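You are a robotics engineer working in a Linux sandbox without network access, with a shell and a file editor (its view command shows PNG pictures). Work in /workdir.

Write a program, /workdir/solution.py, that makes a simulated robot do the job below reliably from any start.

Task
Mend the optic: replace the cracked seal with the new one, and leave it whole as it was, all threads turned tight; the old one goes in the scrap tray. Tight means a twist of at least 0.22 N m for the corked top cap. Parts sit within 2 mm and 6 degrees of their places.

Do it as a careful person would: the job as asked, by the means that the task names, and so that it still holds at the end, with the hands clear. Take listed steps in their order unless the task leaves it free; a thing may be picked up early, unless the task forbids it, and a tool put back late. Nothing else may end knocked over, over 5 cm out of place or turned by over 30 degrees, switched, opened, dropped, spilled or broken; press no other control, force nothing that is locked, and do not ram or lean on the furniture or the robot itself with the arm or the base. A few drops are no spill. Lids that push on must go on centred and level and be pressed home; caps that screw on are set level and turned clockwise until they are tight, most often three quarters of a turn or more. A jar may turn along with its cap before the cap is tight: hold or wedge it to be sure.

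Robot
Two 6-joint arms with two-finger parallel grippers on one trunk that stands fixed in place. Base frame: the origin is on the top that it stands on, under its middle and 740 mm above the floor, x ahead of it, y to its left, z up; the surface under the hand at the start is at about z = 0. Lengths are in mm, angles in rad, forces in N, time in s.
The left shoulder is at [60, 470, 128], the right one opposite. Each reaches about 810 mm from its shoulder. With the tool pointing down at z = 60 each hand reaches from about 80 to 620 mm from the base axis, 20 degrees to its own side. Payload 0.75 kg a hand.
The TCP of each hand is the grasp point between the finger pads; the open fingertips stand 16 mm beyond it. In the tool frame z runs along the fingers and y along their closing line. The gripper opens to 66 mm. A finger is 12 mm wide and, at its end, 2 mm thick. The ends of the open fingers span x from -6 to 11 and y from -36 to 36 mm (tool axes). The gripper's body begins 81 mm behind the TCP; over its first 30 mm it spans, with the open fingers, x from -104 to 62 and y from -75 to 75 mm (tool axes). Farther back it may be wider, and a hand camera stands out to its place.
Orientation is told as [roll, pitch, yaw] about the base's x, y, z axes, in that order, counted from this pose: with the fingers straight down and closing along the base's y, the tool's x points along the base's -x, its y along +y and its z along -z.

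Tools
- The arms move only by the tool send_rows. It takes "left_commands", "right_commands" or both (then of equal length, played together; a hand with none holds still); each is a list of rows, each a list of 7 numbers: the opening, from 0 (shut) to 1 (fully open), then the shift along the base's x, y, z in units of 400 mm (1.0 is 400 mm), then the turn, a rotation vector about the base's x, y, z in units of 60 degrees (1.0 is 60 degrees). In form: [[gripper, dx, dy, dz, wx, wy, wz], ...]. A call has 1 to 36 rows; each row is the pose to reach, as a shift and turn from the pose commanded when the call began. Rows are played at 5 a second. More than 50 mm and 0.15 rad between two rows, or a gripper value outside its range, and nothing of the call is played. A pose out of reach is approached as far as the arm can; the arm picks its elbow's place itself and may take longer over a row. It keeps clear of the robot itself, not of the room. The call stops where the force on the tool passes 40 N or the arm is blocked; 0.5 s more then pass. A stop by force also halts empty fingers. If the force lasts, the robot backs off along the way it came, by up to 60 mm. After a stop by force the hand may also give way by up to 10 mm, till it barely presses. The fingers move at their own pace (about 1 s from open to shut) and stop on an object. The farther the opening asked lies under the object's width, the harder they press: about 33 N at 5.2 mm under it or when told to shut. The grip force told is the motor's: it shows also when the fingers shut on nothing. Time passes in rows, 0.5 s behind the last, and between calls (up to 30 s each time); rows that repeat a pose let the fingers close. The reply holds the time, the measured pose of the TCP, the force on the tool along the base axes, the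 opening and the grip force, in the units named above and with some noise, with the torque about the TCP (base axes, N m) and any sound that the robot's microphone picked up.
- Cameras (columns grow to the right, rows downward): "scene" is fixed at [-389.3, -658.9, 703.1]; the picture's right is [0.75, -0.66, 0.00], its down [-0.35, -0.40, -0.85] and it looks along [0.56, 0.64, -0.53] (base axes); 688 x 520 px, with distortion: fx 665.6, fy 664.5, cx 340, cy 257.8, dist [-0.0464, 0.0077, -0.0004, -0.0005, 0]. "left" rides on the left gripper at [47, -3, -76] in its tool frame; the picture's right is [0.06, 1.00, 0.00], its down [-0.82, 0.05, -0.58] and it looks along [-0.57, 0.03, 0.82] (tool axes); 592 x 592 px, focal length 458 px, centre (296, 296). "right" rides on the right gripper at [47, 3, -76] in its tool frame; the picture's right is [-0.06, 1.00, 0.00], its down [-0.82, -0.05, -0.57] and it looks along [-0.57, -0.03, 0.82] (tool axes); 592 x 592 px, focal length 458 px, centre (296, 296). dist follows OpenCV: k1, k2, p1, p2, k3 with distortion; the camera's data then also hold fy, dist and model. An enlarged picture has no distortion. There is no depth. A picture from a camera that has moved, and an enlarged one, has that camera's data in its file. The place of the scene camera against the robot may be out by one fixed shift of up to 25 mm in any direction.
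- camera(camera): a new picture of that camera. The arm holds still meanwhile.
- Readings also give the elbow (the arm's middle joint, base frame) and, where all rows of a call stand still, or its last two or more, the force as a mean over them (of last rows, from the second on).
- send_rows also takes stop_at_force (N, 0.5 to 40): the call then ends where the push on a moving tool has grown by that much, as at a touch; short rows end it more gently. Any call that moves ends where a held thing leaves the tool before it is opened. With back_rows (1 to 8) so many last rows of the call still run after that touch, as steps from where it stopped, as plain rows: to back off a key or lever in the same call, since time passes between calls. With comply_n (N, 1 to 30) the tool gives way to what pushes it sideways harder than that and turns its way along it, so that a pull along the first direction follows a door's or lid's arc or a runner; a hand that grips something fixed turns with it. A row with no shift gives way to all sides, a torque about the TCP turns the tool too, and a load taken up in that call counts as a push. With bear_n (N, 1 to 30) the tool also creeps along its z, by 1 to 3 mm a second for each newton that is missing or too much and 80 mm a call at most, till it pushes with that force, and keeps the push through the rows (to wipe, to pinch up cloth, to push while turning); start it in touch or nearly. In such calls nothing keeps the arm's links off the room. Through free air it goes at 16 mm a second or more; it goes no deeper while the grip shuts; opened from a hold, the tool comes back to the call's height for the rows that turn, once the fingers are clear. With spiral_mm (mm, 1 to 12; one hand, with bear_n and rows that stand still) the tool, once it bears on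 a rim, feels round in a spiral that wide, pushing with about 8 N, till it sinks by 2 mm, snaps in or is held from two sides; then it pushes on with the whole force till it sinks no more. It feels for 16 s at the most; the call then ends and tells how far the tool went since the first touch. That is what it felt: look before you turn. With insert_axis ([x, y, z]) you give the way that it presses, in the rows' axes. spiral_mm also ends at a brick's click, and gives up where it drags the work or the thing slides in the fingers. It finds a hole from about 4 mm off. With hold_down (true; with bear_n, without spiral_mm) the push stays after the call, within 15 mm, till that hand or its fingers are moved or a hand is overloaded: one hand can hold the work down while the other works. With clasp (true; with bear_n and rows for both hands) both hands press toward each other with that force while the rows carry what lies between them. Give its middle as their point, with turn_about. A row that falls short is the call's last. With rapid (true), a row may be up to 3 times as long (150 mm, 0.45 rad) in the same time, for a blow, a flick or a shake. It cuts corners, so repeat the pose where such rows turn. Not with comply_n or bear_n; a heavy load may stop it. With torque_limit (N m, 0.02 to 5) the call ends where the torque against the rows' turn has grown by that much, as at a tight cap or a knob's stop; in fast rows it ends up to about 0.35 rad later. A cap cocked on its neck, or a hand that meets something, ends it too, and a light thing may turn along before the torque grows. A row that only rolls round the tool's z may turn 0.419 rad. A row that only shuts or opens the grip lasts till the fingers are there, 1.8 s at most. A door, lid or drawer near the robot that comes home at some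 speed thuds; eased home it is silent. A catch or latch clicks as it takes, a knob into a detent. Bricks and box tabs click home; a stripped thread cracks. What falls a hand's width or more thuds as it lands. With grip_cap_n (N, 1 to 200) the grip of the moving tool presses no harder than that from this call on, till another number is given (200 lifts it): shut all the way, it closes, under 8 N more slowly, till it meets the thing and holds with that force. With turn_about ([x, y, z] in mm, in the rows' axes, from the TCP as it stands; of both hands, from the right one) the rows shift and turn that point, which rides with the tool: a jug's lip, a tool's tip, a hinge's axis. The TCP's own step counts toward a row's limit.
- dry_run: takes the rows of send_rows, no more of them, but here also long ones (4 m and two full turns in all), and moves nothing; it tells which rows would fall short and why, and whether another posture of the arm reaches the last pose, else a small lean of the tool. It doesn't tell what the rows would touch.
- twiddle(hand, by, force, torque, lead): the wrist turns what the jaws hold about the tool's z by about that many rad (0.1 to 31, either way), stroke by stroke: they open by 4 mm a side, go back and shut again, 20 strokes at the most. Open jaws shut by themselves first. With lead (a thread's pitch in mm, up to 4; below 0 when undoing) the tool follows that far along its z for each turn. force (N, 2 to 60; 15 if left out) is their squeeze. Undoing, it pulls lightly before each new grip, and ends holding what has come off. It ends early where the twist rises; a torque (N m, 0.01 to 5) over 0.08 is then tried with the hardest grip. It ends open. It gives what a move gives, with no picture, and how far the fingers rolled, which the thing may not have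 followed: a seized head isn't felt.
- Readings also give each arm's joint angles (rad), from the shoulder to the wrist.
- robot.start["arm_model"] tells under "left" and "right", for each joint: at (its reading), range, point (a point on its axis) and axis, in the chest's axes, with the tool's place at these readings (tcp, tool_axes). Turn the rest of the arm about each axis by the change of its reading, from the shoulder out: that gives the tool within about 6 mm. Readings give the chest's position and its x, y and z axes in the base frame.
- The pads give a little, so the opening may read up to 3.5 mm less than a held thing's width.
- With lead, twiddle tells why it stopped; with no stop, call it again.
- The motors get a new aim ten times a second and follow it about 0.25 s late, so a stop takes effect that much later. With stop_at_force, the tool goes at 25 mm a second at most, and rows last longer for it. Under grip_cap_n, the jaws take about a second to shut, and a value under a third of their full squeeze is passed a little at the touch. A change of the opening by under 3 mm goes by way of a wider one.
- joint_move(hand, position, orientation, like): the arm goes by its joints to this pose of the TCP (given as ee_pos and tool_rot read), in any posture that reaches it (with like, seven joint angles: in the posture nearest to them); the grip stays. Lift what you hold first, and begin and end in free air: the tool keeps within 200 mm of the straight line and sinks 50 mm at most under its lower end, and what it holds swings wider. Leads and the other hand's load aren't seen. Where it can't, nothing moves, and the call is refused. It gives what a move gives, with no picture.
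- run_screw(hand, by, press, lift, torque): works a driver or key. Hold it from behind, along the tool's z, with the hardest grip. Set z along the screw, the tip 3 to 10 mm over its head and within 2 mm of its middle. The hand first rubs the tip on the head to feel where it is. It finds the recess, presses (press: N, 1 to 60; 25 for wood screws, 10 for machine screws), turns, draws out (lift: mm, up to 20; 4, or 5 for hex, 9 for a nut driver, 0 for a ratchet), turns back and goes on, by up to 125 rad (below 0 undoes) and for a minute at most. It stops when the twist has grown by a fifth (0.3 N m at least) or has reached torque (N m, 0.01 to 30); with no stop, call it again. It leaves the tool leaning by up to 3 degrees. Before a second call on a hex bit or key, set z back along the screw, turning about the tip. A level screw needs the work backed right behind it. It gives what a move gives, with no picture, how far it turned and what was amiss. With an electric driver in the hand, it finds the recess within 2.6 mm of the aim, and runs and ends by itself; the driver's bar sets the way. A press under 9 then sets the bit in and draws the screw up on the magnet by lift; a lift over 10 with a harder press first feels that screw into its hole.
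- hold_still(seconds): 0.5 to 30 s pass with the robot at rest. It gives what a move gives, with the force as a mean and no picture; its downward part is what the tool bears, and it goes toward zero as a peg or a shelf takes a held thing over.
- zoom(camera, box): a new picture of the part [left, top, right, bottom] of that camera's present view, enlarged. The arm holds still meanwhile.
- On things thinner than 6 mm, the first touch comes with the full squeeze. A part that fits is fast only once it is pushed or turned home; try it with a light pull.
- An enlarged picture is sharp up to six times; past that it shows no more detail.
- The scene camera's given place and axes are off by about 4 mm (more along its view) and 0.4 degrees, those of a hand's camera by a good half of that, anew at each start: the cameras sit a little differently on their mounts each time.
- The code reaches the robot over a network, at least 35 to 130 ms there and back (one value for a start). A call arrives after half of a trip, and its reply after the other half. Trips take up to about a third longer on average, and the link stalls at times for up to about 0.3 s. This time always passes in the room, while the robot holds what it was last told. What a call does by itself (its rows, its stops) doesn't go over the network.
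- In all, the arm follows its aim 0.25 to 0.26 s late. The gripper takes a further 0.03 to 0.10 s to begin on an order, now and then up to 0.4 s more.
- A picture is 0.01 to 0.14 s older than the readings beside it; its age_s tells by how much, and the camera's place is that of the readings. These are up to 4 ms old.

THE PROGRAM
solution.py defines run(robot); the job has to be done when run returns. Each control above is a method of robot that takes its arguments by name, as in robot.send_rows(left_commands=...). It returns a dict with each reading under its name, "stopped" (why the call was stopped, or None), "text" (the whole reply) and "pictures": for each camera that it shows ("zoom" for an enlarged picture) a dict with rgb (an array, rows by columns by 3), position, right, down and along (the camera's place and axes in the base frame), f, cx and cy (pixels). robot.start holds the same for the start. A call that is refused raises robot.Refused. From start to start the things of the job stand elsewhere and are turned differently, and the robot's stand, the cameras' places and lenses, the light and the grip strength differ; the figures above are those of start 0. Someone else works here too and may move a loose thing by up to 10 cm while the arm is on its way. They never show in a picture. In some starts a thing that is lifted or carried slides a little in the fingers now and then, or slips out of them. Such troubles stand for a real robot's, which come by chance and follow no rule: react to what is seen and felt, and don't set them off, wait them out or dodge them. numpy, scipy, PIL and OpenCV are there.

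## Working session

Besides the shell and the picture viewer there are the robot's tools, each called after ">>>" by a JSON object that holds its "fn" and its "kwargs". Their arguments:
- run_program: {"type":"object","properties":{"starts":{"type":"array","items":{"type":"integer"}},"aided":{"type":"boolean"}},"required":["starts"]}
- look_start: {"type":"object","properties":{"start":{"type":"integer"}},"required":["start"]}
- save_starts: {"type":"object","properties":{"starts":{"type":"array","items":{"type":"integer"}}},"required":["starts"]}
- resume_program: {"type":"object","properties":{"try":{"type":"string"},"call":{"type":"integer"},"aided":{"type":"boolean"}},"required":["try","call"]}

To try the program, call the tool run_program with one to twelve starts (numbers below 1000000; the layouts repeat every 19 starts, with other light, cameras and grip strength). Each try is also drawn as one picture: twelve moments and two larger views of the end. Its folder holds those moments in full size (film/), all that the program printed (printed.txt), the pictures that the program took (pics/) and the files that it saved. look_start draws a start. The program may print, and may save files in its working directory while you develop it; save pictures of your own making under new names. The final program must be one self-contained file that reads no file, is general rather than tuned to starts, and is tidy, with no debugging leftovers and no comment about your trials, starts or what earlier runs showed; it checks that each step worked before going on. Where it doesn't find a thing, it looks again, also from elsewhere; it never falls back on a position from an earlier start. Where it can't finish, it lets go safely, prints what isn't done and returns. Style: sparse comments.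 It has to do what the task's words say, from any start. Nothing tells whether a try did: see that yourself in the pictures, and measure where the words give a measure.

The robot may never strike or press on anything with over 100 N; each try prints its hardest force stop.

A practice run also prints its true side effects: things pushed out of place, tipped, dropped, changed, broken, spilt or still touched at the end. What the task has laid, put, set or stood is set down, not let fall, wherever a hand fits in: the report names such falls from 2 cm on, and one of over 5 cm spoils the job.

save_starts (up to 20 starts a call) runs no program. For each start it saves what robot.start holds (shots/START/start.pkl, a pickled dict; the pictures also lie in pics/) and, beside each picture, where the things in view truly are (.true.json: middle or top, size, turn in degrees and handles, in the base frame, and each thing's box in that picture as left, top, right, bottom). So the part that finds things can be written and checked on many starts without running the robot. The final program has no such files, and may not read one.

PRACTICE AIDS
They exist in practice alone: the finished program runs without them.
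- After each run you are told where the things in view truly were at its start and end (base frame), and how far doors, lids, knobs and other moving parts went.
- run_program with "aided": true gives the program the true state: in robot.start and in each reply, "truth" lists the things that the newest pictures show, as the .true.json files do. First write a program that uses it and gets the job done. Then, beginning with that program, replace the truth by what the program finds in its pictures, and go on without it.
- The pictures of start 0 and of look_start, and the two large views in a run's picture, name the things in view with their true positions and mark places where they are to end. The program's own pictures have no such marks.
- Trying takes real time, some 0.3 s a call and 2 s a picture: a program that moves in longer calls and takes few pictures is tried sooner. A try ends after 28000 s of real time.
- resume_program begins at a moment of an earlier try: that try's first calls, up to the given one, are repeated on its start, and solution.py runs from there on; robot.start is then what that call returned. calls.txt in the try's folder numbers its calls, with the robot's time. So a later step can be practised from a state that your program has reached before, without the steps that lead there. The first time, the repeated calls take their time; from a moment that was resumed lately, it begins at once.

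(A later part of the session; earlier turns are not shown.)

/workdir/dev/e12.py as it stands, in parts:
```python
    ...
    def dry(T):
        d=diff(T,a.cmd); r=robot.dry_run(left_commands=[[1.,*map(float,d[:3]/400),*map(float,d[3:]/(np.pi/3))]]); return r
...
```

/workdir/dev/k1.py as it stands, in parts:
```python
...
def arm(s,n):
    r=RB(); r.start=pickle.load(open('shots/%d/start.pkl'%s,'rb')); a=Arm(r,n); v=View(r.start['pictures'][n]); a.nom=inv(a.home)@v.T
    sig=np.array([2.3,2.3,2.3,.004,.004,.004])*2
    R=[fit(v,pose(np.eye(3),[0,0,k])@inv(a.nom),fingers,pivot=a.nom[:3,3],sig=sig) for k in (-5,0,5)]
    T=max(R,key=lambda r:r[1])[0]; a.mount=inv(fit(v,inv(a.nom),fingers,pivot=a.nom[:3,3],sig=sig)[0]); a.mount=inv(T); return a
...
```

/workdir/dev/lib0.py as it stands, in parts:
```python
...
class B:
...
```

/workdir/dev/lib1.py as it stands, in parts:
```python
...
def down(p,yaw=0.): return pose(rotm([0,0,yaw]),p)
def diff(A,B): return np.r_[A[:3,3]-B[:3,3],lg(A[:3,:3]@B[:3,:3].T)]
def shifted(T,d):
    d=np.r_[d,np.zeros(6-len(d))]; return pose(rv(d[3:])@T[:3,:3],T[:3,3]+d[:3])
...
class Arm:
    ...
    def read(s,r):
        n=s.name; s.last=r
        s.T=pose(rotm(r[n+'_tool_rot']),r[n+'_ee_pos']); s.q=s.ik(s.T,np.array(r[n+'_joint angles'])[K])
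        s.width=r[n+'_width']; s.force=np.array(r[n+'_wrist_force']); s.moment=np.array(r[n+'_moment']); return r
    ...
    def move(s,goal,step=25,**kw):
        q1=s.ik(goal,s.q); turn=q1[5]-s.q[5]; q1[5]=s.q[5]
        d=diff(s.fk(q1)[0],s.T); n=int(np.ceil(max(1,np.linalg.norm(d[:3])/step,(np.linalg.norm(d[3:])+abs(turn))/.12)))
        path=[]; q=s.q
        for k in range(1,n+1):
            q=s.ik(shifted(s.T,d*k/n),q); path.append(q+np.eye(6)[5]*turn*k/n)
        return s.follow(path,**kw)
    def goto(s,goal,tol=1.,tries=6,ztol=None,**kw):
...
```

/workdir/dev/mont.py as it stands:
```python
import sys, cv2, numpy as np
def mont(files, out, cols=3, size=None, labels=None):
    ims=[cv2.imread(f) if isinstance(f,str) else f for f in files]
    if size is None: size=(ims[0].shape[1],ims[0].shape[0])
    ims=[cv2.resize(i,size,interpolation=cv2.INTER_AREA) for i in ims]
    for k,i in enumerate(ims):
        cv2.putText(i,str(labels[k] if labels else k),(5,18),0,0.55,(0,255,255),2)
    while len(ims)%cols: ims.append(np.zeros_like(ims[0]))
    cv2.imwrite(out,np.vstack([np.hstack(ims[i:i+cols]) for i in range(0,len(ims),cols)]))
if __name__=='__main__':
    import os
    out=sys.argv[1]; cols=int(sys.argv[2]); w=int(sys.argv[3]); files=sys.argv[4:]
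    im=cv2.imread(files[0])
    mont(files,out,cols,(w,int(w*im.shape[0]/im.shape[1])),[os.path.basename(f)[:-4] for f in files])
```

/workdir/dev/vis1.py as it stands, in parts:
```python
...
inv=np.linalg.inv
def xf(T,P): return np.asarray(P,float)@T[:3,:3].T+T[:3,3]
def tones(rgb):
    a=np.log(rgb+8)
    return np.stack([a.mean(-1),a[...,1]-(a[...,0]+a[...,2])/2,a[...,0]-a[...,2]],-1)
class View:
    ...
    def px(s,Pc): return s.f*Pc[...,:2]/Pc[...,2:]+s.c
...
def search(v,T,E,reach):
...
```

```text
88 -2 left hand would fall short: row 1 (row 1: the arm would meet the robot's body; short by 25.0 mm and 0.244 rad; no clear posture reaches the last pose from here; it does with the tool turned by [-0.244, 0.105, 0.0] rad about the ba
88 -2.5 left hand would fall short: row 1 (row 1: the arm would meet the robot's body; short by 42.0 mm and 0.524 rad; no clear posture reaches the last pose from here; it does with the tool turned by [0.157, -0.209, 0.0] rad about the ba
137 1.3 every row is in reach
137 0.8 every row is in reach
137 0 every row is in reach
137 -0.5 every row is in reach
137 -1 every row is in reach
137 -1.3 every row is in reach
137 -1.6 every row is in reach
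137 -2 left hand would fall short: row 1 (row 1: the arm would meet the robot's body; short by 11.0 mm and 0.157 rad; no clear posture reaches the last pose from here; it does with the tool turned by [0.105, 0.244, 0.0] rad about the bas
137 -2.5 left hand would fall short: row 1 (row 1: the arm would meet the robot's body; short by 27.0 mm and 0.419 rad; no clear posture reaches the last pose from here; it does with the tool turned by [-0.035, -0.262, 0.0] rad about the b

start 7: the program ran to its end; ended at 41 s after 38 calls; force stops 0; side effects: none; picture: runs/021_start7/film.png
truly, at the start (base frame, mm): seal middle [138.0, 65.0, 6.0], turned 39.0 degrees; sight tube middle [10.0, 90.0, 99.0], turned 90.0 degrees; corked top cap middle [10.0, 90.0, 140.0], turned 90.0 degrees; cracked seal middle [10.0, 90.0, 76.0], turned 90.0 degrees; scrap tray top [30.0, -160.0, 4.0], turned 94.0 degrees
truly, at the end (base frame, mm): seal middle [138.0, 65.0, 6.0], turned 39.0 degrees; sight tube middle [10.0, 90.0, 99.0], turned 90.0 degrees; corked top cap middle [10.0, 90.0, 140.0], turned 90.0 degrees; cracked seal middle [10.0, 90.0, 76.0], turned 90.0 degrees; scrap tray top [30.0, -160.0, 4.0], turned 94.0 degrees; scrap tray middle [30.0, -160.0, 14.0], turned 94.0 degrees; leaflet middle [-271.0, 207.0, 133.0], turned 73.0 degrees
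each': '', 'truth': [{'name': 'seal', 'centre': [138.0, 65.0, 6.0], 'size': [43.0, 41.0, 11.0], 'yaw': 39.0, 'tilt': 0, 'foot_top_z': [0.0, 11.0]}, {'name': 'sight tube', 'centre': [10.0, 90.0, 99.0], 'size': [40.0, 40.0, 42.0], 'yaw': 90.0, 'tilt': 0, 'foot_top_z': [78.0, 120.0]}, {'name': 'corked top cap', 'centre': [10.0, 90.0, 140.0], 'size': [45.0, 45.0, 40.0], 'yaw': 90.0, 'tilt': 0, 'foot_top_z': [120.0, 160.0]}, {'name': 'cracked seal', 'centre': [10.0, 90.0, 76.0], 'size': [43.0, 41.0, 11.0], 'yaw': 90.0, 'tilt': 0, 'foot_top_z': [70.0, 81.0]}, {'name': 'scrap tray', 'top': [30.0, -160.0, 4.0], 'size': [124.0, 84.0], 'yaw': 94.0}, {'name': 'scrap tray', 'centre': [30.0, -160.0, 14.0], 'size': [140.0, 100.0, 28.0], 'yaw': 94.0, 'tilt': 0, 'foot_top_z': [0.0, 28.0]}, {'name': 'leaflet', 'centre': [-271.0, 207.0, 133.0], 'size': [420.0, 193.0, 265.0], 'yaw': 73.0, 'tilt': 0, 'foot_top_z': [0.0, 265.0]}]}
88 1.3 every row is in reach
88 0.8 every row is in reach
88 0 every row is in reach
88 -0.5 every row is in reach
88 -1 every row is in reach
88 -1.3 every row is in reach
88 -1.6 left hand would fall short: row 1 (row 1: the arm would meet the robot's body; short by 5.0 mm and 0.035 rad; no clear posture reaches the last pose from here; it does with the tool turned by [0.0, 0.262, 0.0] rad about the base a
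88 -2 left hand would fall short: row 1 (row 1: the arm would meet the robot's body; short by 25.0 mm and 0.244 rad; no clear posture reaches the last pose from here; it does with the tool turned by [-0.244, 0.105, 0.0] rad about the ba
88 -2.5 left hand would fall short: row 1 (row 1: the arm would meet the robot's body; short by 44.0 mm and 0.541 rad; no clear posture reaches the last pose from here; it does with the tool turned by [0.157, -0.209, 0.0] rad about the ba
137 1.3 every row is in reach
137 0.8 every row is in reach
137 0 every row is in reach
137 -0.5 every row is in reach
137 -1 every row is in reach
137 -1.3 every row is in reach
137 -1.6 every row is in reach
137 -2 left hand would fall short: row 1 (row 1: the arm would meet the robot's body; short by 14.0 mm and 0.175 rad; no clear posture reaches the last pose from here; it does with the tool turned by [-0.244, -0.087, 0.0] rad about the b
137 -2.5 left hand would fall short: row 1 (row 1: the arm would meet the robot's body; short by 29.0 mm and 0.454 rad; no clear posture reaches the last pose from here; it does with the tool turned by [-0.035, -0.262, 0.0] rad about the b

start 8: the program ran to its end; ended at 40 s after 38 calls; force stops 0; side effects: none; picture: runs/021_start8/film.png
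truly, at the start (base frame, mm): seal middle [52.0, -153.0, 6.0], turned 88.0 degrees; sight tube middle [140.0, -40.0, 99.0], turned -90.0 degrees; corked top cap middle [140.0, -40.0, 140.0], turned -90.0 degrees; cracked seal middle [140.0, -40.0, 76.0], turned -90.0 degrees; scrap tray top [120.0, 210.0, 4.0], turned -86.0 degrees; leaflet middle [370.0, -233.0, 133.0], turned -89.0 degrees; scrap tray middle [120.0, 210.0, 14.0], turned -86.0 degrees
truly, at the end (base frame, mm): seal middle [52.0, -153.0, 6.0], turned 88.0 degrees; sight tube middle [140.0, -40.0, 99.0], turned -90.0 degrees; corked top cap middle [140.0, -40.0, 140.0], turned -90.0 degrees; cracked seal middle [140.0, -40.0, 76.0], turned -90.0 degrees; scrap tray top [120.0, 210.0, 4.0], turned -86.0 degrees; scrap tray middle [120.0, 210.0, 14.0], turned -86.0 degrees; leaflet middle [370.0, -233.0, 133.0], turned -89.0 degrees
ruth': [{'name': 'seal', 'centre': [52.0, -153.0, 6.0], 'size': [43.0, 41.0, 11.0], 'yaw': 88.0, 'tilt': 0, 'foot_top_z': [0.0, 11.0]}, {'name': 'sight tube', 'centre': [140.0, -40.0, 99.0], 'size': [40.0, 40.0, 42.0], 'yaw': -90.0, 'tilt': 0, 'foot_top_z': [78.0, 120.0]}, {'name': 'corked top cap', 'centre': [140.0, -40.0, 140.0], 'size': [45.0, 45.0, 40.0], 'yaw': -90.0, 'tilt': 0, 'foot_top_z': [120.0, 160.0]}, {'name': 'cracked seal', 'centre': [140.0, -40.0, 76.0], 'size': [43.0, 41.0, 11.0], 'yaw': -90.0, 'tilt': 0, 'foot_top_z': [70.0, 81.0]}, {'name': 'scrap tray', 'top': [120.0, 210.0, 4.0], 'size': [124.0, 84.0], 'yaw': -86.0}, {'name': 'scrap tray', 'centre': [120.0, 210.0, 14.0], 'size': [140.0, 100.0, 28.0], 'yaw': -86.0, 'tilt': 0, 'foot_top_z': [0.0, 28.0]}, {'name': 'leaflet', 'centre': [370.0, -233.0, 133.0], 'size': [420.0, 193.0, 265.0], 'yaw':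 -89.0, 'tilt': 0, 'foot_top_z': [0.0, 265.0]}]}
88 1.3 every row is in reach
88 0.8 every row is in reach
88 0 every row is in reach
88 -0.5 every row is in reach
88 -1 every row is in reach
88 -1.3 every row is in reach
88 -1.6 left hand would fall short: row 1 (row 1: the arm would meet the robot's body; short by 4.0 mm and 0.035 rad; no clear posture reaches the last pose from here; it does with the tool turned by [0.0, 0.262, 0.0] rad about the base a
88 -2 left hand would fall short: row 1 (row 1: the arm would meet the robot's body; short by 25.0 mm and 0.244 rad; no clear posture reaches the last pose from here; it does with the tool turned by [-0.244, 0.105, 0.0] rad about the ba
88 -2.5 left hand would fall short: row 1 (row 1: the arm would meet the robot's body; short by 42.0 mm and 0.541 rad; no clear posture reaches the last pose from here; it does with the tool turned by [0.157, -0.209, 0.0] rad about the ba
137 1.3 every row is in reach
137 0.8 every row is in reach
137 0 every row is in reach
137 -0.5 every row is in reach
137 -1 every row is in reach
137 -1.3 every row is in reach
137 -1.6 every row is in reach
137 -2 left hand would fall short: row 1 (row 1: the arm would meet the robot's body; short by 12.0 mm and 0.157 rad; no clear posture reaches the last pose from here; it does with the tool turned by [-0.244, -0.087, 0.0] rad about the b
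137 -2.5 left hand would fall short: row 1 (row 1: the arm would meet the robot's body; short by 27.0 mm and 0.419 rad; no clear posture reaches the last pose from here; it does with the tool turned by [-0.035, -0.262, 0.0] rad about the b

start 9: the program ran to its end; ended at 39 s after 38 calls; force stops 0; side effects: none; picture: runs/021_start9/film.png
truly, at the start (base frame, mm): seal middle [253.0, 69.0, 6.0], turned -168.0 degrees; sight tube middle [160.0, 40.0, 99.0], turned 90.0 degrees; corked top cap middle [160.0, 40.0, 140.0], turned 90.0 degrees; cracked seal middle [160.0, 40.0, 76.0], turned 90.0 degrees; scrap tray top [180.0, -210.0, 4.0], turned 94.0 degrees; scrap tray middle [180.0, -210.0, 14.0], turned 94.0 degrees
truly, at the end (base frame, mm): seal middle [253.0, 69.0, 6.0], turned -168.0 degrees; sight tube middle [160.0, 40.0, 99.0], turned 90.0 degrees; corked top cap middle [160.0, 40.0, 140.0], turned 90.0 degrees; cracked seal middle [160.0, 40.0, 76.0], turned 90.0 degrees; scrap tray top [180.0, -210.0, 4.0], turned 94.0 degrees; leaflet middle [-172.0, 81.0, 133.0], turned 88.0 degrees; scrap tray middle [180.0, -210.0, 14.0], turned 94.0 degrees
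 '', 'truth': [{'name': 'seal', 'centre': [253.0, 69.0, 6.0], 'size': [43.0, 41.0, 11.0], 'yaw': -168.0, 'tilt': 0, 'foot_top_z': [0.0, 11.0]}, {'name': 'sight tube', 'centre': [160.0, 40.0, 99.0], 'size': [40.0, 40.0, 42.0], 'yaw': 90.0, 'tilt': 0, 'foot_top_z': [78.0, 120.0]}, {'name': 'corked top cap', 'centre': [160.0, 40.0, 140.0], 'size': [45.0, 45.0, 40.0], 'yaw': 90.0, 'tilt': 0, 'foot_top_z': [120.0, 160.0]}, {'name': 'cracked seal', 'centre': [160.0, 40.0, 76.0], 'size': [43.0, 41.0, 11.0], 'yaw': 90.0, 'tilt': 0, 'foot_top_z': [70.0, 81.0]}, {'name': 'scrap tray', 'top': [180.0, -210.0, 4.0], 'size': [124.0, 84.0], 'yaw': 94.0}, {'name': 'leaflet', 'centre': [-172.0, 81.0, 133.0], 'size': [420.0, 193.0, 265.0], 'yaw': 88.0, 'tilt': 0, 'foot_top_z': [0.0, 265.0]}, {'name': 'scrap tray', 'centre': [180.0, -210.0, 14.0], 'size': [140.0, 100.0, 28.0], 'yaw': 94.0, 'tilt': 0, 'foot_top_z': [0.0, 28.0]}]}
88 1.3 every row is in reach
88 0.8 every row is in reach
88 0 every row is in reach
88 -0.5 every row is in reach
88 -1 every row is in reach
88 -1.3 every row is in reach
88 -1.6 left hand would fall short: row 1 (row 1: the arm would meet the robot's body; short by 5.0 mm and 0.035 rad; no clear posture reaches the last pose from here; it does with the tool turned by [0.0, 0.262, 0.0] rad about the base a
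88 -2 left hand would fall short: row 1 (row 1: the arm would meet the robot's body; short by 25.0 mm and 0.244 rad; no clear posture reaches the last pose from here; it does with the tool turned by [-0.244, 0.105, 0.0] rad about the ba
88 -2.5 left hand would fall short: row 1 (row 1: the arm would meet the robot's body; short by 44.0 mm and 0.541 rad; no clear posture reaches the last pose from here; it does with the tool turned by [0.157, -0.209, 0.0] rad about the ba
137 1.3 every row is in reach
137 0.8 every row is in reach
137 0 every row is in reach
137 -0.5 every row is in reach
137 -1 every row is in reach
137 -1.3 every row is in reach
137 -1.6 every row is in reach
137 -2 left hand would fall short: row 1 (row 1: the arm would meet the robot's body; short by 13.0 mm and 0.175 rad; no clear posture reaches the last pose from here; it does with the tool turned by [-0.244, -0.087, 0.0] rad about the b
137 -2.5 left hand would fall short: row 1 (row 1: the arm would meet the robot's body; short by 28.0 mm and 0.436 rad; no clear posture reaches the last pose from here; it does with the tool turned by [-0.035, -0.262, 0.0] rad about the b

start 10: the program ran to its end; ended at 38 s after 38 calls; force stops 0; side effects: none; picture: runs/021_start10/film.png
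truly, at the start (base frame, mm): seal middle [95.0, -160.0, 6.0], turned 118.0 degrees; sight tube middle [140.0, -40.0, 99.0], turned -90.0 degrees; corked top cap middle [140.0, -40.0, 140.0], turned -90.0 degrees; cracked seal middle [140.0, -40.0, 76.0], turned -90.0 degrees; scrap tray top [120.0, 210.0, 4.0], turned -86.0 degrees; leaflet middle [378.0, -148.0, 133.0], turned -111.0 degrees; scrap tray middle [120.0, 210.0, 14.0], turned -86.0 degrees
truly, at the end (base frame, mm): seal middle [95.0, -160.0, 6.0], turned 118.0 degrees; sight tube middle [140.0, -40.0, 99.0], turned -90.0 degrees; corked top cap middle [140.0, -40.0, 140.0], turned -90.0 degrees; cracked seal middle [140.0, -40.0, 76.0], turned -90.0 degrees; scrap tray top [120.0, 210.0, 4.0], turned -86.0 degrees; scrap tray middle [120.0, 210.0, 14.0], turned -86.0 degrees; leaflet middle [378.0, -148.0, 133.0], turned -111.0 degrees
th': [{'name': 'seal', 'centre': [95.0, -160.0, 6.0], 'size': [43.0, 41.0, 11.0], 'yaw': 118.0, 'tilt': 0, 'foot_top_z': [0.0, 11.0]}, {'name': 'sight tube', 'centre': [140.0, -40.0, 99.0], 'size': [40.0, 40.0, 42.0], 'yaw': -90.0, 'tilt': 0, 'foot_top_z': [78.0, 120.0]}, {'name': 'corked top cap', 'centre': [140.0, -40.0, 140.0], 'size': [45.0, 45.0, 40.0], 'yaw': -90.0, 'tilt': 0, 'foot_top_z': [120.0, 160.0]}, {'name': 'cracked seal', 'centre': [140.0, -40.0, 76.0], 'size': [43.0, 41.0, 11.0], 'yaw': -90.0, 'tilt': 0, 'foot_top_z': [70.0, 81.0]}, {'name': 'scrap tray', 'top': [120.0, 210.0, 4.0], 'size': [124.0, 84.0], 'yaw': -86.0}, {'name': 'scrap tray', 'centre': [120.0, 210.0, 14.0], 'size': [140.0, 100.0, 28.0], 'yaw': -86.0, 'tilt': 0, 'foot_top_z': [0.0, 28.0]}, {'name': 'leaflet', 'centre': [378.0, -148.0, 133.0], 'size': [420.0, 193.0, 265.0], 'yaw':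 -111.0, 'tilt': 0, 'foot_top_z': [0.0, 265.0]}]}
88 1.3 every row is in reach
88 0.8 every row is in reach
88 0 every row is in reach
88 -0.5 every row is in reach
88 -1 every row is in reach
88 -1.3 every row is in reach
88 -1.6 left hand would fall short: row 1 (row 1: the arm would meet the robot's body; short by 3.0 mm and 0.017 rad; no clear posture reaches the last pose from here; it does with the tool turned by [0.0, 0.262, 0.0] rad about the base a
88 -2 left hand would fall short: row 1 (row 1: the arm would meet the robot's body; short by 25.0 mm and 0.244 rad; no clear posture reaches the last pose from here; it does with the tool turned by [-0.244, 0.105, 0.0] rad about the ba
88 -2.5 left hand would fall short: row 1 (row 1: the arm would meet the robot's body; short by 43.0 mm and 0.541 rad; no clear posture reaches the last pose from here; it does with the tool turned by [0.157, -0.209, 0.0] rad about the ba
137 1.3 every row is in reach
137 0.8 every row is in reach
137 0 every row is in reach
137 -0.5 every row is in reach
137 -1 every row is in reach
137 -1.3 every row is in reach
137 -1.6 every row is in reach
137 -2 left hand would fall short: row 1 (row 1: the arm would meet the robot's body; short by 12.0 mm and 0.157 rad; no clear posture reaches the last pose from here; it does with the tool turned by [0.105, 0.244, 0.0] rad about the bas
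137 -2.5 left hand would fall short: row 1 (row 1: the arm would meet the robot's body; short by 28.0 mm and 0.436 rad; no clear posture reaches the last pose from here; it does with the tool turned by [-0.035, -0.262, 0.0] rad about the b

start 11: the program ran to its end; ended at 39 s after 38 calls; force stops 0; side effects: none; picture: runs/021_start11/film.png
truly, at the start (base frame, mm): seal middle [270.0, -188.0, 6.0], turned 136.0 degrees; sight tube middle [140.0, -90.0, 99.0], turned -90.0 degrees; corked top cap middle [140.0, -90.0, 140.0], turned -90.0 degrees; cracked seal middle [140.0, -90.0, 76.0], turned -90.0 degrees; scrap tray top [120.0, 160.0, 4.0], turned -86.0 degrees; leaflet middle [420.0, -220.0, 133.0], turned -91.0 degrees
truly, at the end (base frame, mm): seal middle [270.0, -188.0, 6.0], turned 136.0 degrees; sight tube middle [140.0, -90.0, 99.0], turned -90.0 degrees; corked top cap middle [140.0, -90.0, 140.0], turned -90.0 degrees; cracked seal middle [140.0, -90.0, 76.0], turned -90.0 degrees; scrap tray top [120.0, 160.0, 4.0], turned -86.0 degrees; scrap tray middle [120.0, 160.0, 14.0], turned -86.0 degrees; leaflet middle [420.0, -220.0, 133.0], turned -91.0 degrees
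th': [{'name': 'seal', 'centre': [270.0, -188.0, 6.0], 'size': [43.0, 41.0, 11.0], 'yaw': 136.0, 'tilt': 0, 'foot_top_z': [0.0, 11.0]}, {'name': 'sight tube', 'centre': [140.0, -90.0, 99.0], 'size': [40.0, 40.0, 42.0], 'yaw': -90.0, 'tilt': 0, 'foot_top_z': [78.0, 120.0]}, {'name': 'corked top cap', 'centre': [140.0, -90.0, 140.0], 'size': [45.0, 45.0, 40.0], 'yaw': -90.0, 'tilt': 0, 'foot_top_z': [120.0, 160.0]}, {'name': 'cracked seal', 'centre': [140.0, -90.0, 76.0], 'size': [43.0, 41.0, 11.0], 'yaw': -90.0, 'tilt': 0, 'foot_top_z': [70.0, 81.0]}, {'name': 'scrap tray', 'top': [120.0, 160.0, 4.0], 'size': [124.0, 84.0], 'yaw': -86.0}, {'name': 'scrap tray', 'centre': [120.0, 160.0, 14.0], 'size': [140.0, 100.0, 28.0], 'yaw': -86.0, 'tilt': 0, 'foot_top_z': [0.0, 28.0]}, {'name': 'leaflet', 'centre': [420.0, -220.0, 133.0], 'size': [420.0, 193.0, 265.0], 'yaw': -91.0, 'tilt': 0, 'foot_top_z': [0.0, 265.0]}]}
88 1.3 every row is in reach
88 0.8 every row is in reach
88 0 every row is in reach
88 -0.5 every row is in reach
88 -1 every row is in reach
88 -1.3 every row is in reach
88 -1.6 left hand would fall short: row 1 (row 1: the arm would meet the robot's body; short by 4.0 mm and 0.035 rad; no clear posture reaches the last pose from here; it does with the tool turned by [0.0, 0.262, 0.0] rad about the base a
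88 -2 left hand would fall short: row 1 (row 1: the arm would meet the robot's body; short by 26.0 mm and 0.244 rad; no clear posture reaches the last pose from here; it does with the tool turned by [-0.244, 0.105, 0.0] rad about the ba
88 -2.5 left hand would fall short: row 1 (row 1: the arm would meet the robot's body; short by 43.0 mm and 0.541 rad; no clear posture reaches the last pose from here; it does with the tool turned by [0.157, -0.209, 0.0] rad about the ba
137 1.3 every row is in reach
137 0.8 every row is in reach
137 0 every row is in reach
137 -0.5 every row is in reach
137 -1 every row is in reach
137 -1.3 every row is in reach
137 -1.6 every row is in reach
137 -2 left hand would fall short: row 1 (row 1: the arm would meet the robot's body; short by 12.0 mm and 0.157 rad; no clear posture reaches the last pose from here; it does with the tool turned by [0.105, 0.244, 0.0] rad about the bas
137 -2.5 left hand would fall short: row 1 (row 1: the arm would meet the robot's body; short by 28.0 mm and 0.436 rad; no clear posture reaches the last pose from here; it does with the tool turned by [-0.035, -0.262, 0.0] rad about the b
```

```bash
cd /workdir; head -c 300 runs/021_start7/printed.txt; echo; ls runs/021_start7/pics | head -20; python - <<'E'
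import pickle,cv2,numpy as np,sys
sys.path.insert(0,'dev')
from mont import mont
ims=[]
for s in (0,3,5,7,11):
    am,log=pickle.load(open(f'runs/021_start{s}/log.pkl','rb'))
    ims+=[log[i]['pic']['rgb'][...,::-1].copy() for i in (0,1,2,4,5,6)]
mont(ims,'dev/m.png',6,(320,320))
E
```

```text
{'stopped': None, 'text': 'every row is in reach', 'every row is in reach': '', 'truth': [{'name': 'seal', 'centre': [138.0, 65.0, 6.0], 'size': [43.0, 41.0, 11.0], 'yaw': 39.0, 'tilt': 0, 'foot_top_z': [0.0, 11.0]}, {'name': 'sight tube', 'centre': [10.0, 90.0, 99.0], 'size': [40.0, 40.0, 42.0], 'y
000_left.json
000_left.png
000_right.json
000_right.png
000_scene.json
000_scene.png
004_left.json
004_left.png
006_left.json
006_left.png
009_left.json
009_left.png
011_left.json
011_left.png
015_right.json
015_right.png
018_right.json
018_right.png
020_right.json
020_right.png
```

View /workdir/dev/m.png

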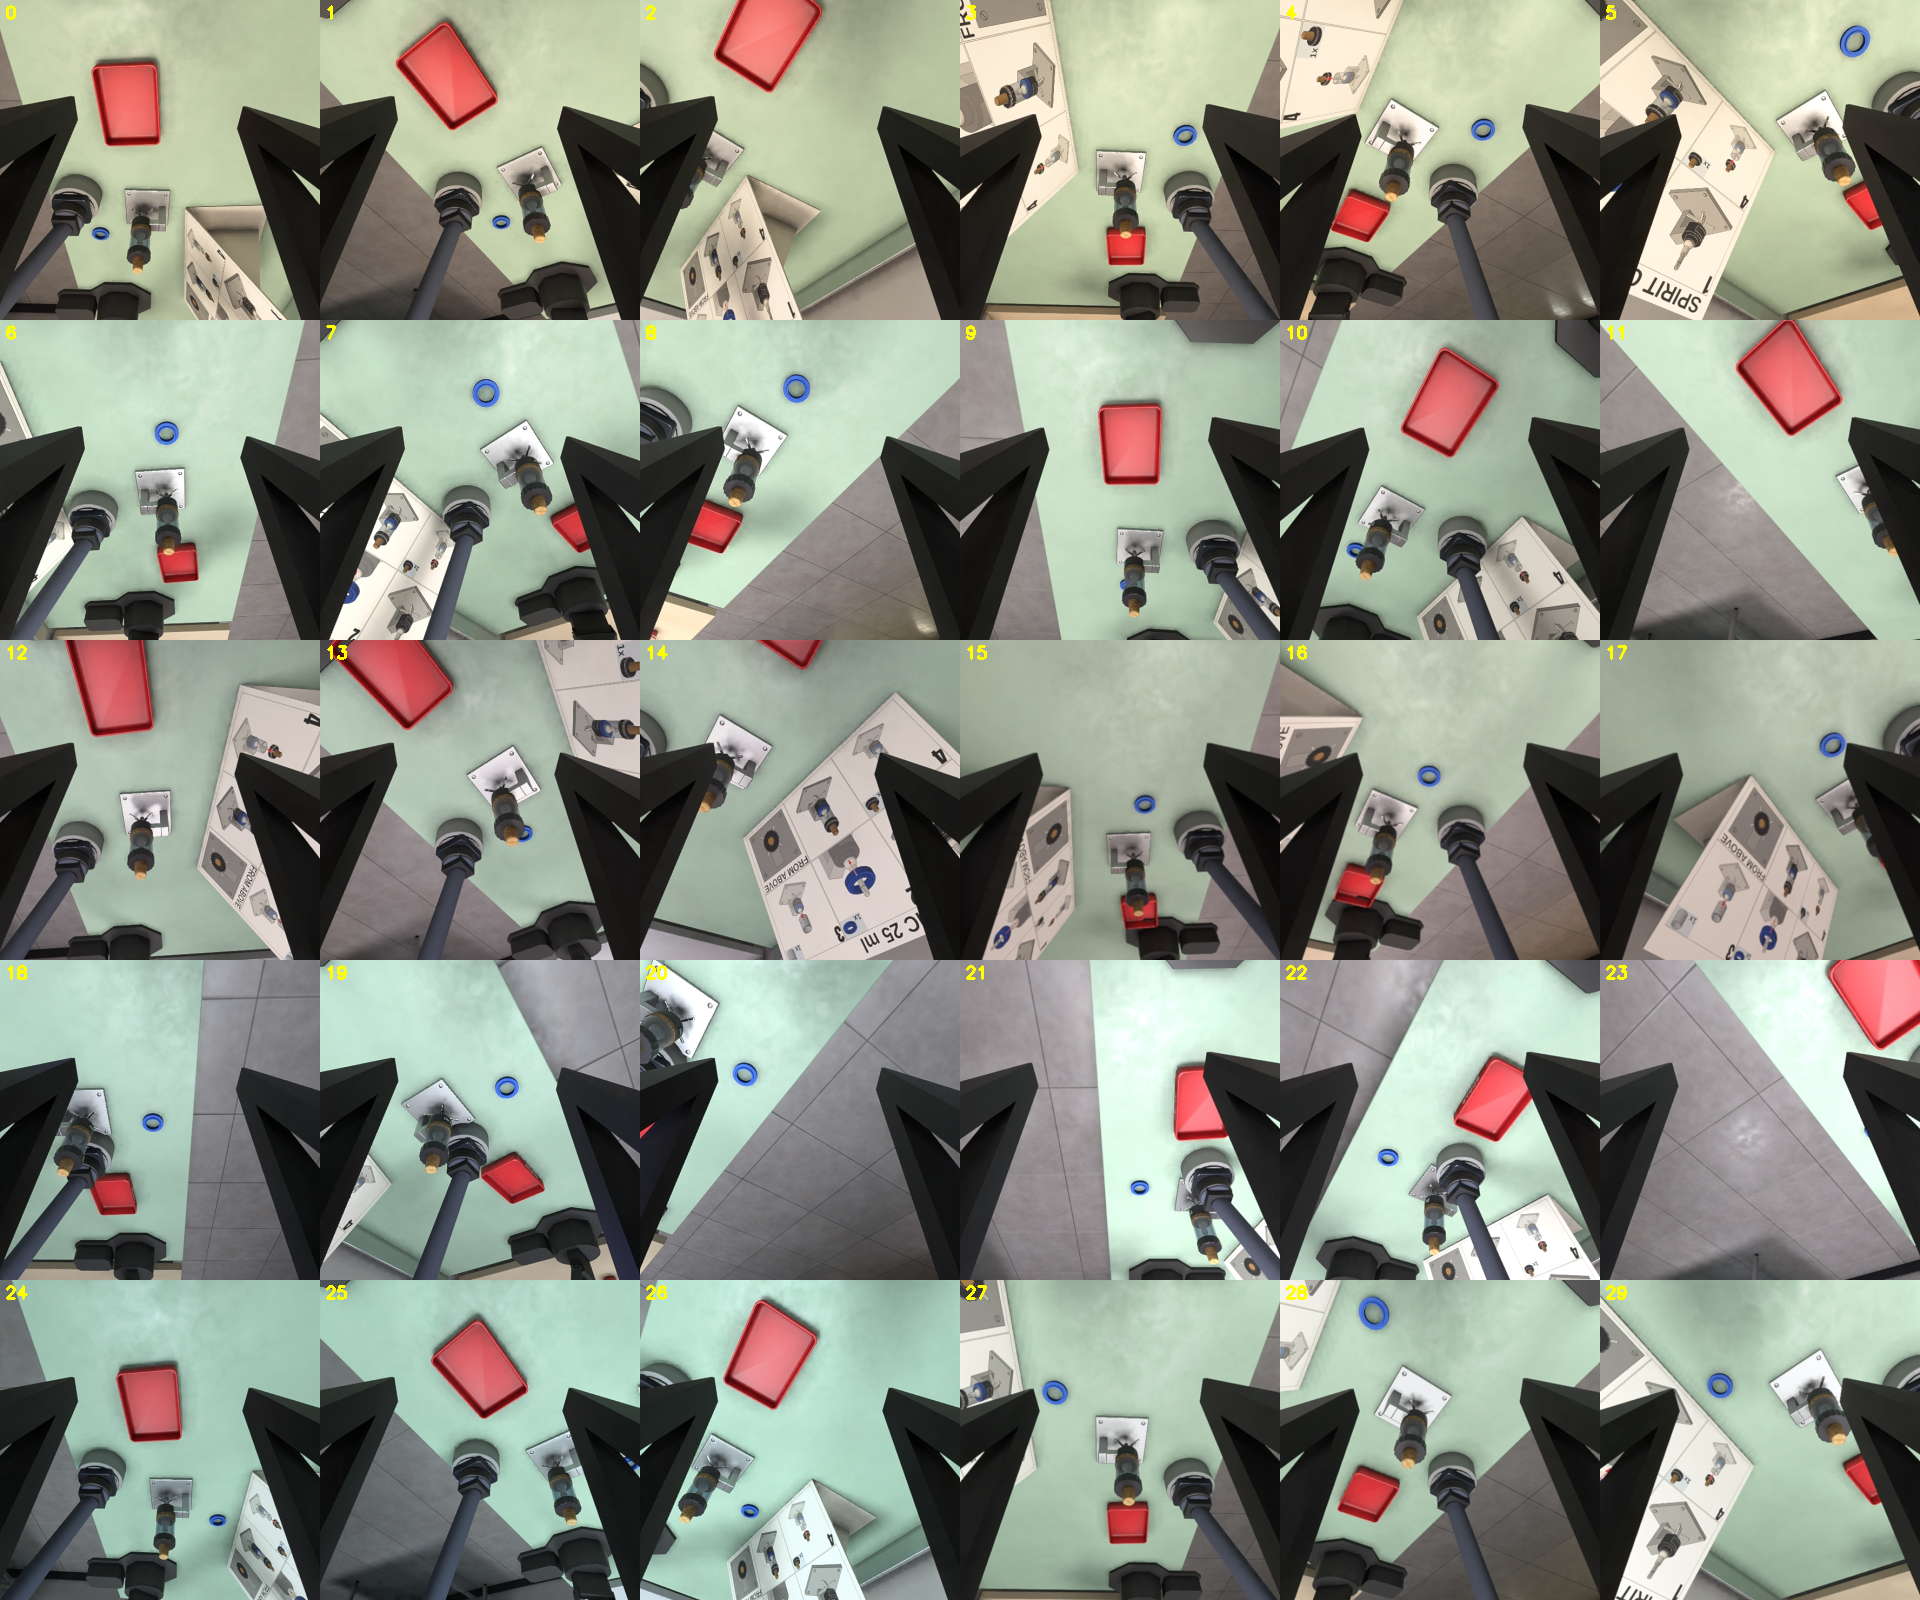

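```bash
cd /workdir; cat > dev/e13.py <<'E'
def run(robot):
    a=Arm(robot,'left'); b=Arm(robot,'right')
    b.move(shifted(b.T,[0,0,25])); b.goto(down([170,-330,330],1.65),6,tries=1)
    a.move(shifted(a.T,[0,0,25])); a.goto(down([120,180,330],0),6,tries=1)
    out=[]
    for az in (0,45,90,130):
        for rad in (70,90,110,130,150,175):
            for z in (17,88,137,200):
                p=[rad*np.cos(np.radians(az)),rad*np.sin(np.radians(az)),z]
                for yaws in (np.arange(0,10)*.3-.9+0*az,-np.arange(0,12)*.3-1.2):
                    rows=[]
                    for yaw in yaws:
                        d=diff(down(p,yaw),a.cmd); rows.append([1.,*map(float,d[:3]/400),0.,0.,float(yaw/(np.pi/3))])
                    try: t=robot.dry_run(left_commands=rows)['text']
                    except robot.Refused as e: t='REF '+str(e)
                    out.append((p,yaws,t))
    pickle.dump(out,open('dry.pkl','wb'))
    print(out[5][2][:900])
E
cat dev/vis1.py dev/lib1.py dev/x1.py dev/e13.py > solution.py
```

```text
(no output)
```

>>> {"fn": "run_program", "kwargs": {"starts": [7]}}

```text
start 7: the program ran to its end; ended at 39 s after 196 calls; force stops 0; side effects: none; picture: runs/022_start7/film.png
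truly, at the start (base frame, mm): seal middle [138.0, 65.0, 6.0], turned 39.0 degrees; sight tube middle [10.0, 90.0, 99.0], turned 90.0 degrees; corked top cap middle [10.0, 90.0, 140.0], turned 90.0 degrees; cracked seal middle [10.0, 90.0, 76.0], turned 90.0 degrees; scrap tray top [30.0, -160.0, 4.0], turned 94.0 degrees
truly, at the end (base frame, mm): seal middle [138.0, 65.0, 6.0], turned 39.0 degrees; sight tube middle [10.0, 90.0, 99.0], turned 90.0 degrees; corked top cap middle [10.0, 90.0, 140.0], turned 90.0 degrees; cracked seal middle [10.0, 90.0, 76.0], turned 90.0 degrees; scrap tray top [30.0, -160.0, 4.0], turned 94.0 degrees; scrap tray middle [30.0, -160.0, 14.0], turned 94.0 degrees; leaflet middle [-271.0, 207.0, 133.0], turned 73.0 degrees
left hand would fall short: row 7, 8, 9, 10, 11, 12 (row 7: the arm would meet the robot's body; short by 1.0 mm and 0.175 rad; another posture of the arm reaches the last pose)
```

```bash
cd /workdir; python - <<'E'
import pickle,re,numpy as np
out=pickle.load(open('runs/022_start7/dry.pkl','rb'))
res={}
for p,yaws,t in out:
    m=re.search(r'short: row ([\d, ]+)',t); bad=[int(x) for x in m.group(1).replace(',',' ').split()] if m else []
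    for i,y in enumerate(yaws): res.setdefault(tuple(np.round(p)),{})[round(y,1)]=(i+1) in bad
print('yaw from -4.5 to 1.8')
L={}
for p,d in res.items(): L.setdefault(p[:2],[]).append(''.join('#' if d[y] else '.' for y in sorted(d)))
for k,v in L.items(): print('%4d %4d'%k,' '.join(v))
pickle.dump(res,open('/tmp/dry.pkl','wb'))
print(set(re.sub(r'[-\d.]+','',t.split('(')[-1].split(';')[0]) for p,y,t in out))
E
```

```text
yaw from -4.5 to 1.8
  70    0 ###################### ############.......### ######...............# .....................#
  90    0 ##############....#### ######...............# .....................# .....................#
 110    0 ######.####........### .....................# .....................# .....................#
 130    0 .....................# .....................# .....................# .....................#
 150    0 .....................# .....................# .....................# #....................#
 175    0 #....................# #....................# #....................# #....................#
  49   49 ###################### ########.############# ########.............# #######..............#
  64   64 ###################### ########.............# #######..............# .....................#
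  78   78 #########............# .....................# .....................# .....................#
  92   92 .....................# .....................# .....................# .....................#
 106  106 .....................# .....................# .....................# .....................#
 124  124 .....................# .....................# .....................# .....................#
   0   70 ###################### ##########..########## ##########..########## #########.....########
   0   90 ###########.########## ##########....######## ##########..........## #########...........##
   0  110 ###########.....###### ##########..........## ##########..........## #########...........##
   0  130 ###########.........## ....................## ....................## ....................##
   0  150 ....................## ....................## ....................## ....................##
   0  175 ....................## ....................## ....................## ....................##
 -45   54 ###################### ###################### ###################### ######################
 -58   69 ##############.####### ##############.####### ############..######## ###########.##########
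 -71   84 ##############...##### ##############..###### #############..####### ############..########
 -84  100 ##############.....### ##############.....### #############......### ############.......###
 -96  115 ############.......### ############.......### ############.......### ############.......###
-112  134 ...................### ...................### ...................### ...................###
{"row : the arm would meet the robot's body", ' is at the shoulder)', 'every row is in reach'}
```

```bash
cd /workdir; cat > dev/m1.py <<'E'
import pickle,sys,re; sys.path.insert(0,'dev')
exec(open('dev/vis1.py').read()); exec(open('dev/lib1.py').read())
from mont import mont
from scipy.optimize import differential_evolution
res=pickle.load(open('/tmp/dry.pkl','rb'))
S=[]
for p,d in res.items():
    ys=sorted(d); i0=ys.index(-0.9)
    for seq in (ys[i0:-3],ys[i0-1:0:-1]):
        for y in seq:
            S.append((down(p,y),d[y]))
            if d[y]: break
Ts=np.array([s[0] for s in S]); B=np.array([s[1] for s in S]); print(len(B),B.sum())
def clear(x):
    x0,k,R,by,bx,bz,rw,Rb,hb=x
    H=np.array([[-104,by,-bz],[-104,-by,-bz],[-104,0,-bz],[bx,75,-90],[-bx,75,-90],[bx,-75,-90],[-bx,-75,-90],[-60,50,-90],[-60,-50,-90],[rw,0,-130],[0,36,16],[0,-36,16],[0,55,-50],[0,-55,-50]])
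    P=np.einsum('nij,mj->nmi',Ts[:,:3,:3],H)+Ts[:,None,:3,3]
    d=np.hypot((P[...,0]-x0+k*(P[...,2]-100))/np.hypot(1,k),P[...,1])-R
    d2=np.maximum(np.hypot(P[...,0],P[...,1])-Rb,P[...,2]-hb)
    return np.minimum(d,d2).min(1)
f=lambda x:np.mean(np.maximum(0,np.where(B,clear(x),-clear(x))+2))
r=differential_evolution(f,[(-30,30),(0,.6),(15,70),(10,50),(10,50),(80,140),(20,70),(40,90),(50,130)],maxiter=80,seed=1)
c=clear(r.x); print(r.x,r.fun,((c<0)!=B).sum(),np.sort(c[B])[-8:],np.sort(c[~B])[:8])
ims=[]
for s in (0,4,5,6,8,10):
    pic=pickle.load(open('shots/%d/start.pkl'%s,'rb'))['pictures']['scene']; v=View(pic); im=pic['rgb'][...,::-1].copy()
    for z,x,R in [(0,0,47),(50,0,47),(100,0,35)]+[(z,r.x[0]-r.x[1]*(z-100),20) for z in range(100,600,100)]:
        a=np.linspace(0,6.29,30); u=v.px(xf(inv(v.T),np.c_[x+R*np.cos(a),R*np.sin(a),z+0*a])); cv2.polylines(im,[u.astype(np.int32)],1,(0,255,255))
    ims.append(im)
mont(ims,'dev/m.png',3,(600,450))
E
python dev/m1.py
```

```text
1167 74
[-12.37   0.35  25.33  14.73  11.83  80.07  55.38  72.34  64.93] 0.21790185383396662 26 [ 3.96  4.12  5.86  6.45  7.07  7.07 13.8  18.06] [-19.34 -16.79 -16.76 -15.9  -12.57 -10.58  -6.78  -5.06]
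```

View /workdir/dev/m.png

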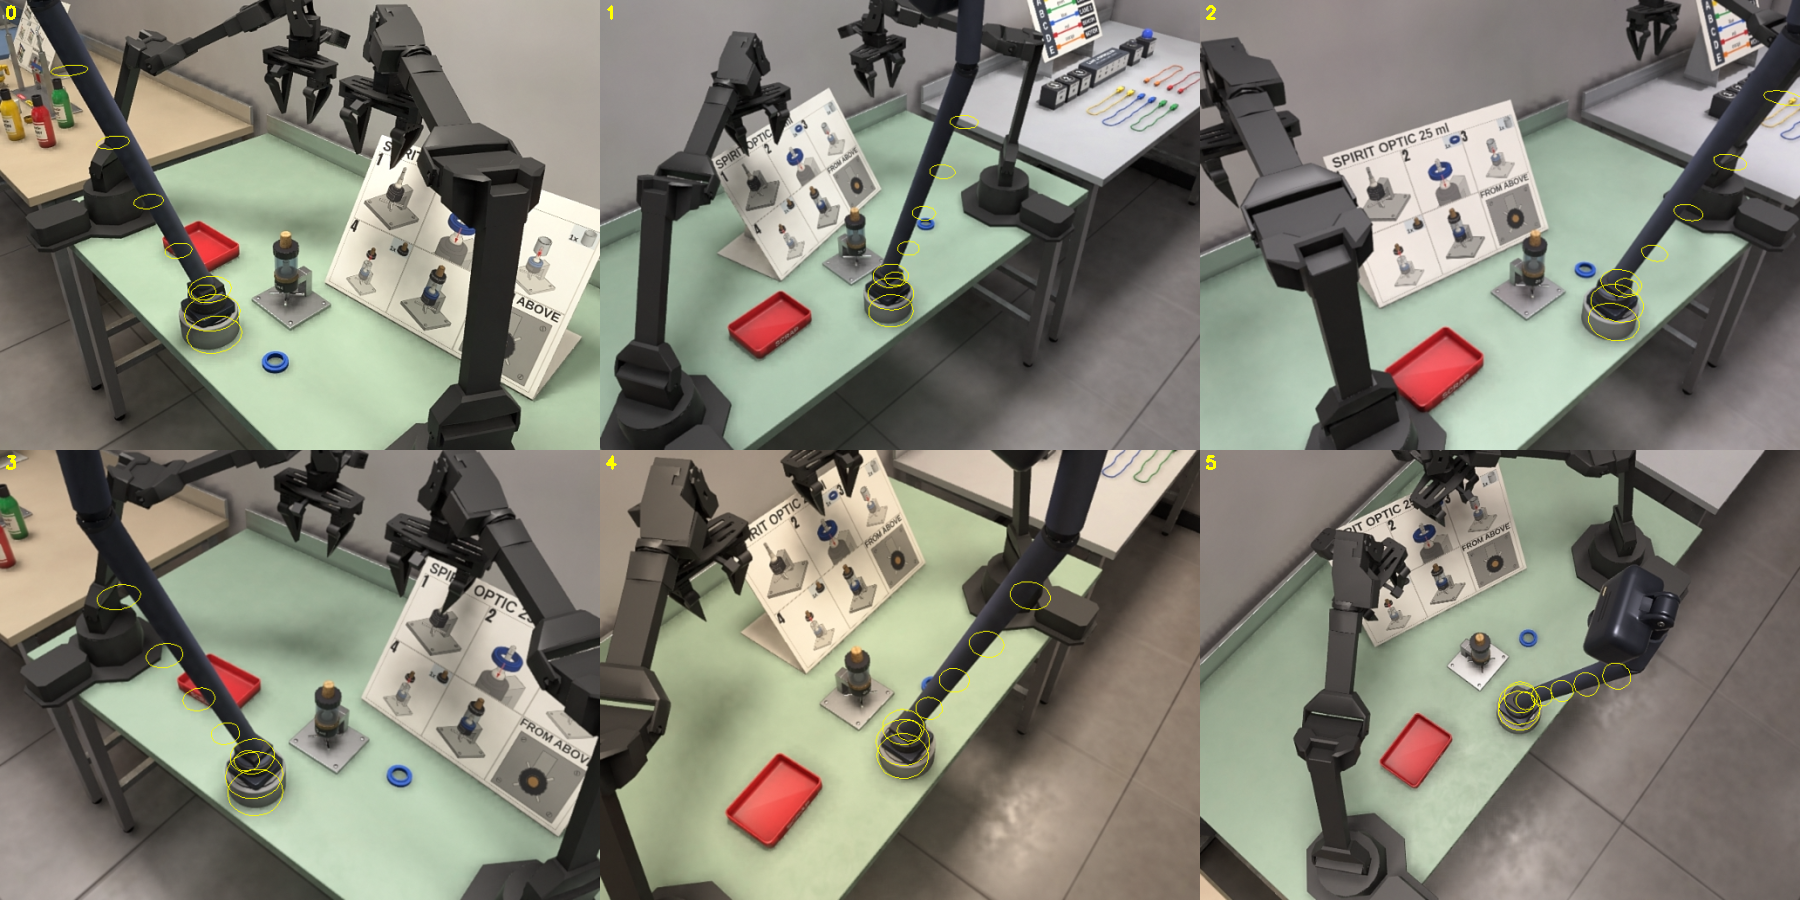

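```bash
cd /workdir
python - <<'E'
import pickle,cv2,numpy as np,sys
sys.path.insert(0,'dev')
from mont import mont
am,log=pickle.load(open('runs/015_start15/log.pkl','rb'))
print([(i,l['tag']) for i,l in enumerate(log) if l['arm']=='right'])
mont([log[i]['pic']['rgb'][...,::-1].copy() for i in (6,8,11,13,14,15,16,19,20,22,24,25,26,29,30,32,34,36,38,39,43)],'dev/m.png',7,(280,280))
exec(open('dev/vis1.py').read())
for s in range(12):
    am,log=pickle.load(open(f'runs/021_start{s}/log.pkl','rb'))
    o=[]
    for i in (0,4):
        t=tones(log[i]['pic']['rgb'].astype(np.float32)).reshape(-1,3); t=t[t[:,0]>4.4]
        g=t[:,1]; ref=np.median(t[g>np.percentile(g,90)-.06],0); o+=[*ref,*np.percentile(g[g>ref[1]-.1],[1,5,99])]
    print(s,np.round(o,2))
E
```

```text
[(0, 'whole'), (3, 'whole'), (4, 'whole'), (5, 'whole'), (6, 'whole'), (7, 'capopen'), (8, 'capgrip'), (9, 'capopen'), (10, 'capgrip'), (11, 'corked top capheld'), (13, 'corked top capheld'), (14, 'corked top capset'), (15, 'corked top captable'), (16, 'corked top captable'), (17, 'aftercorked top cap'), (19, 'tubeopen'), (20, 'tubegrip'), (21, 'sight tubeheld'), (23, 'sight tubeheld'), (24, 'sight tubeset'), (25, 'sight tubetable'), (26, 'sight tubetable'), (27, 'aftersight tube'), (29, 'sealhover'), (30, 'sealopen'), (32, 'sealgrip'), (34, 'cracked sealheld'), (36, 'cracked sealheld'), (37, 'cracked sealset'), (38, 'cracked sealtable'), (39, 'cracked sealtable'), (40, 'aftercracked seal'), (42, 'bare'), (43, 'bare')]
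0 [5.27 0.12 0.13 0.02 0.03 0.14 5.32 0.12 0.14 0.02 0.02 0.14]
1 [5.22 0.12 0.1  0.02 0.03 0.13 5.26 0.12 0.09 0.03 0.06 0.14]
2 [5.42 0.12 0.08 0.03 0.04 0.14 5.31 0.12 0.06 0.02 0.02 0.13]
3 [5.35 0.11 0.   0.02 0.03 0.13 5.3  0.11 0.01 0.01 0.03 0.13]
4 [ 5.14  0.11  0.05  0.01  0.01  0.13  5.13  0.1   0.05 -0.    0.    0.12]
5 [ 5.19  0.09 -0.01 -0.01 -0.01  0.1   5.17  0.08  0.04 -0.02 -0.01  0.1 ]
6 [5.24 0.12 0.01 0.02 0.03 0.14 5.23 0.11 0.01 0.01 0.01 0.12]
7 [ 5.32  0.11 -0.09  0.02  0.06  0.13  5.5   0.09 -0.04  0.    0.02  0.11]
8 [5.26 0.12 0.14 0.03 0.03 0.14 5.23 0.12 0.08 0.03 0.03 0.14]
9 [5.28 0.1  0.06 0.01 0.07 0.12 5.2  0.11 0.07 0.01 0.05 0.13]
10 [ 5.36  0.1   0.05 -0.    0.    0.11  5.08  0.1   0.07  0.    0.01  0.12]
11 [ 5.24  0.14 -0.12  0.04  0.05  0.15  5.27  0.12 -0.01  0.02  0.02  0.14]
```

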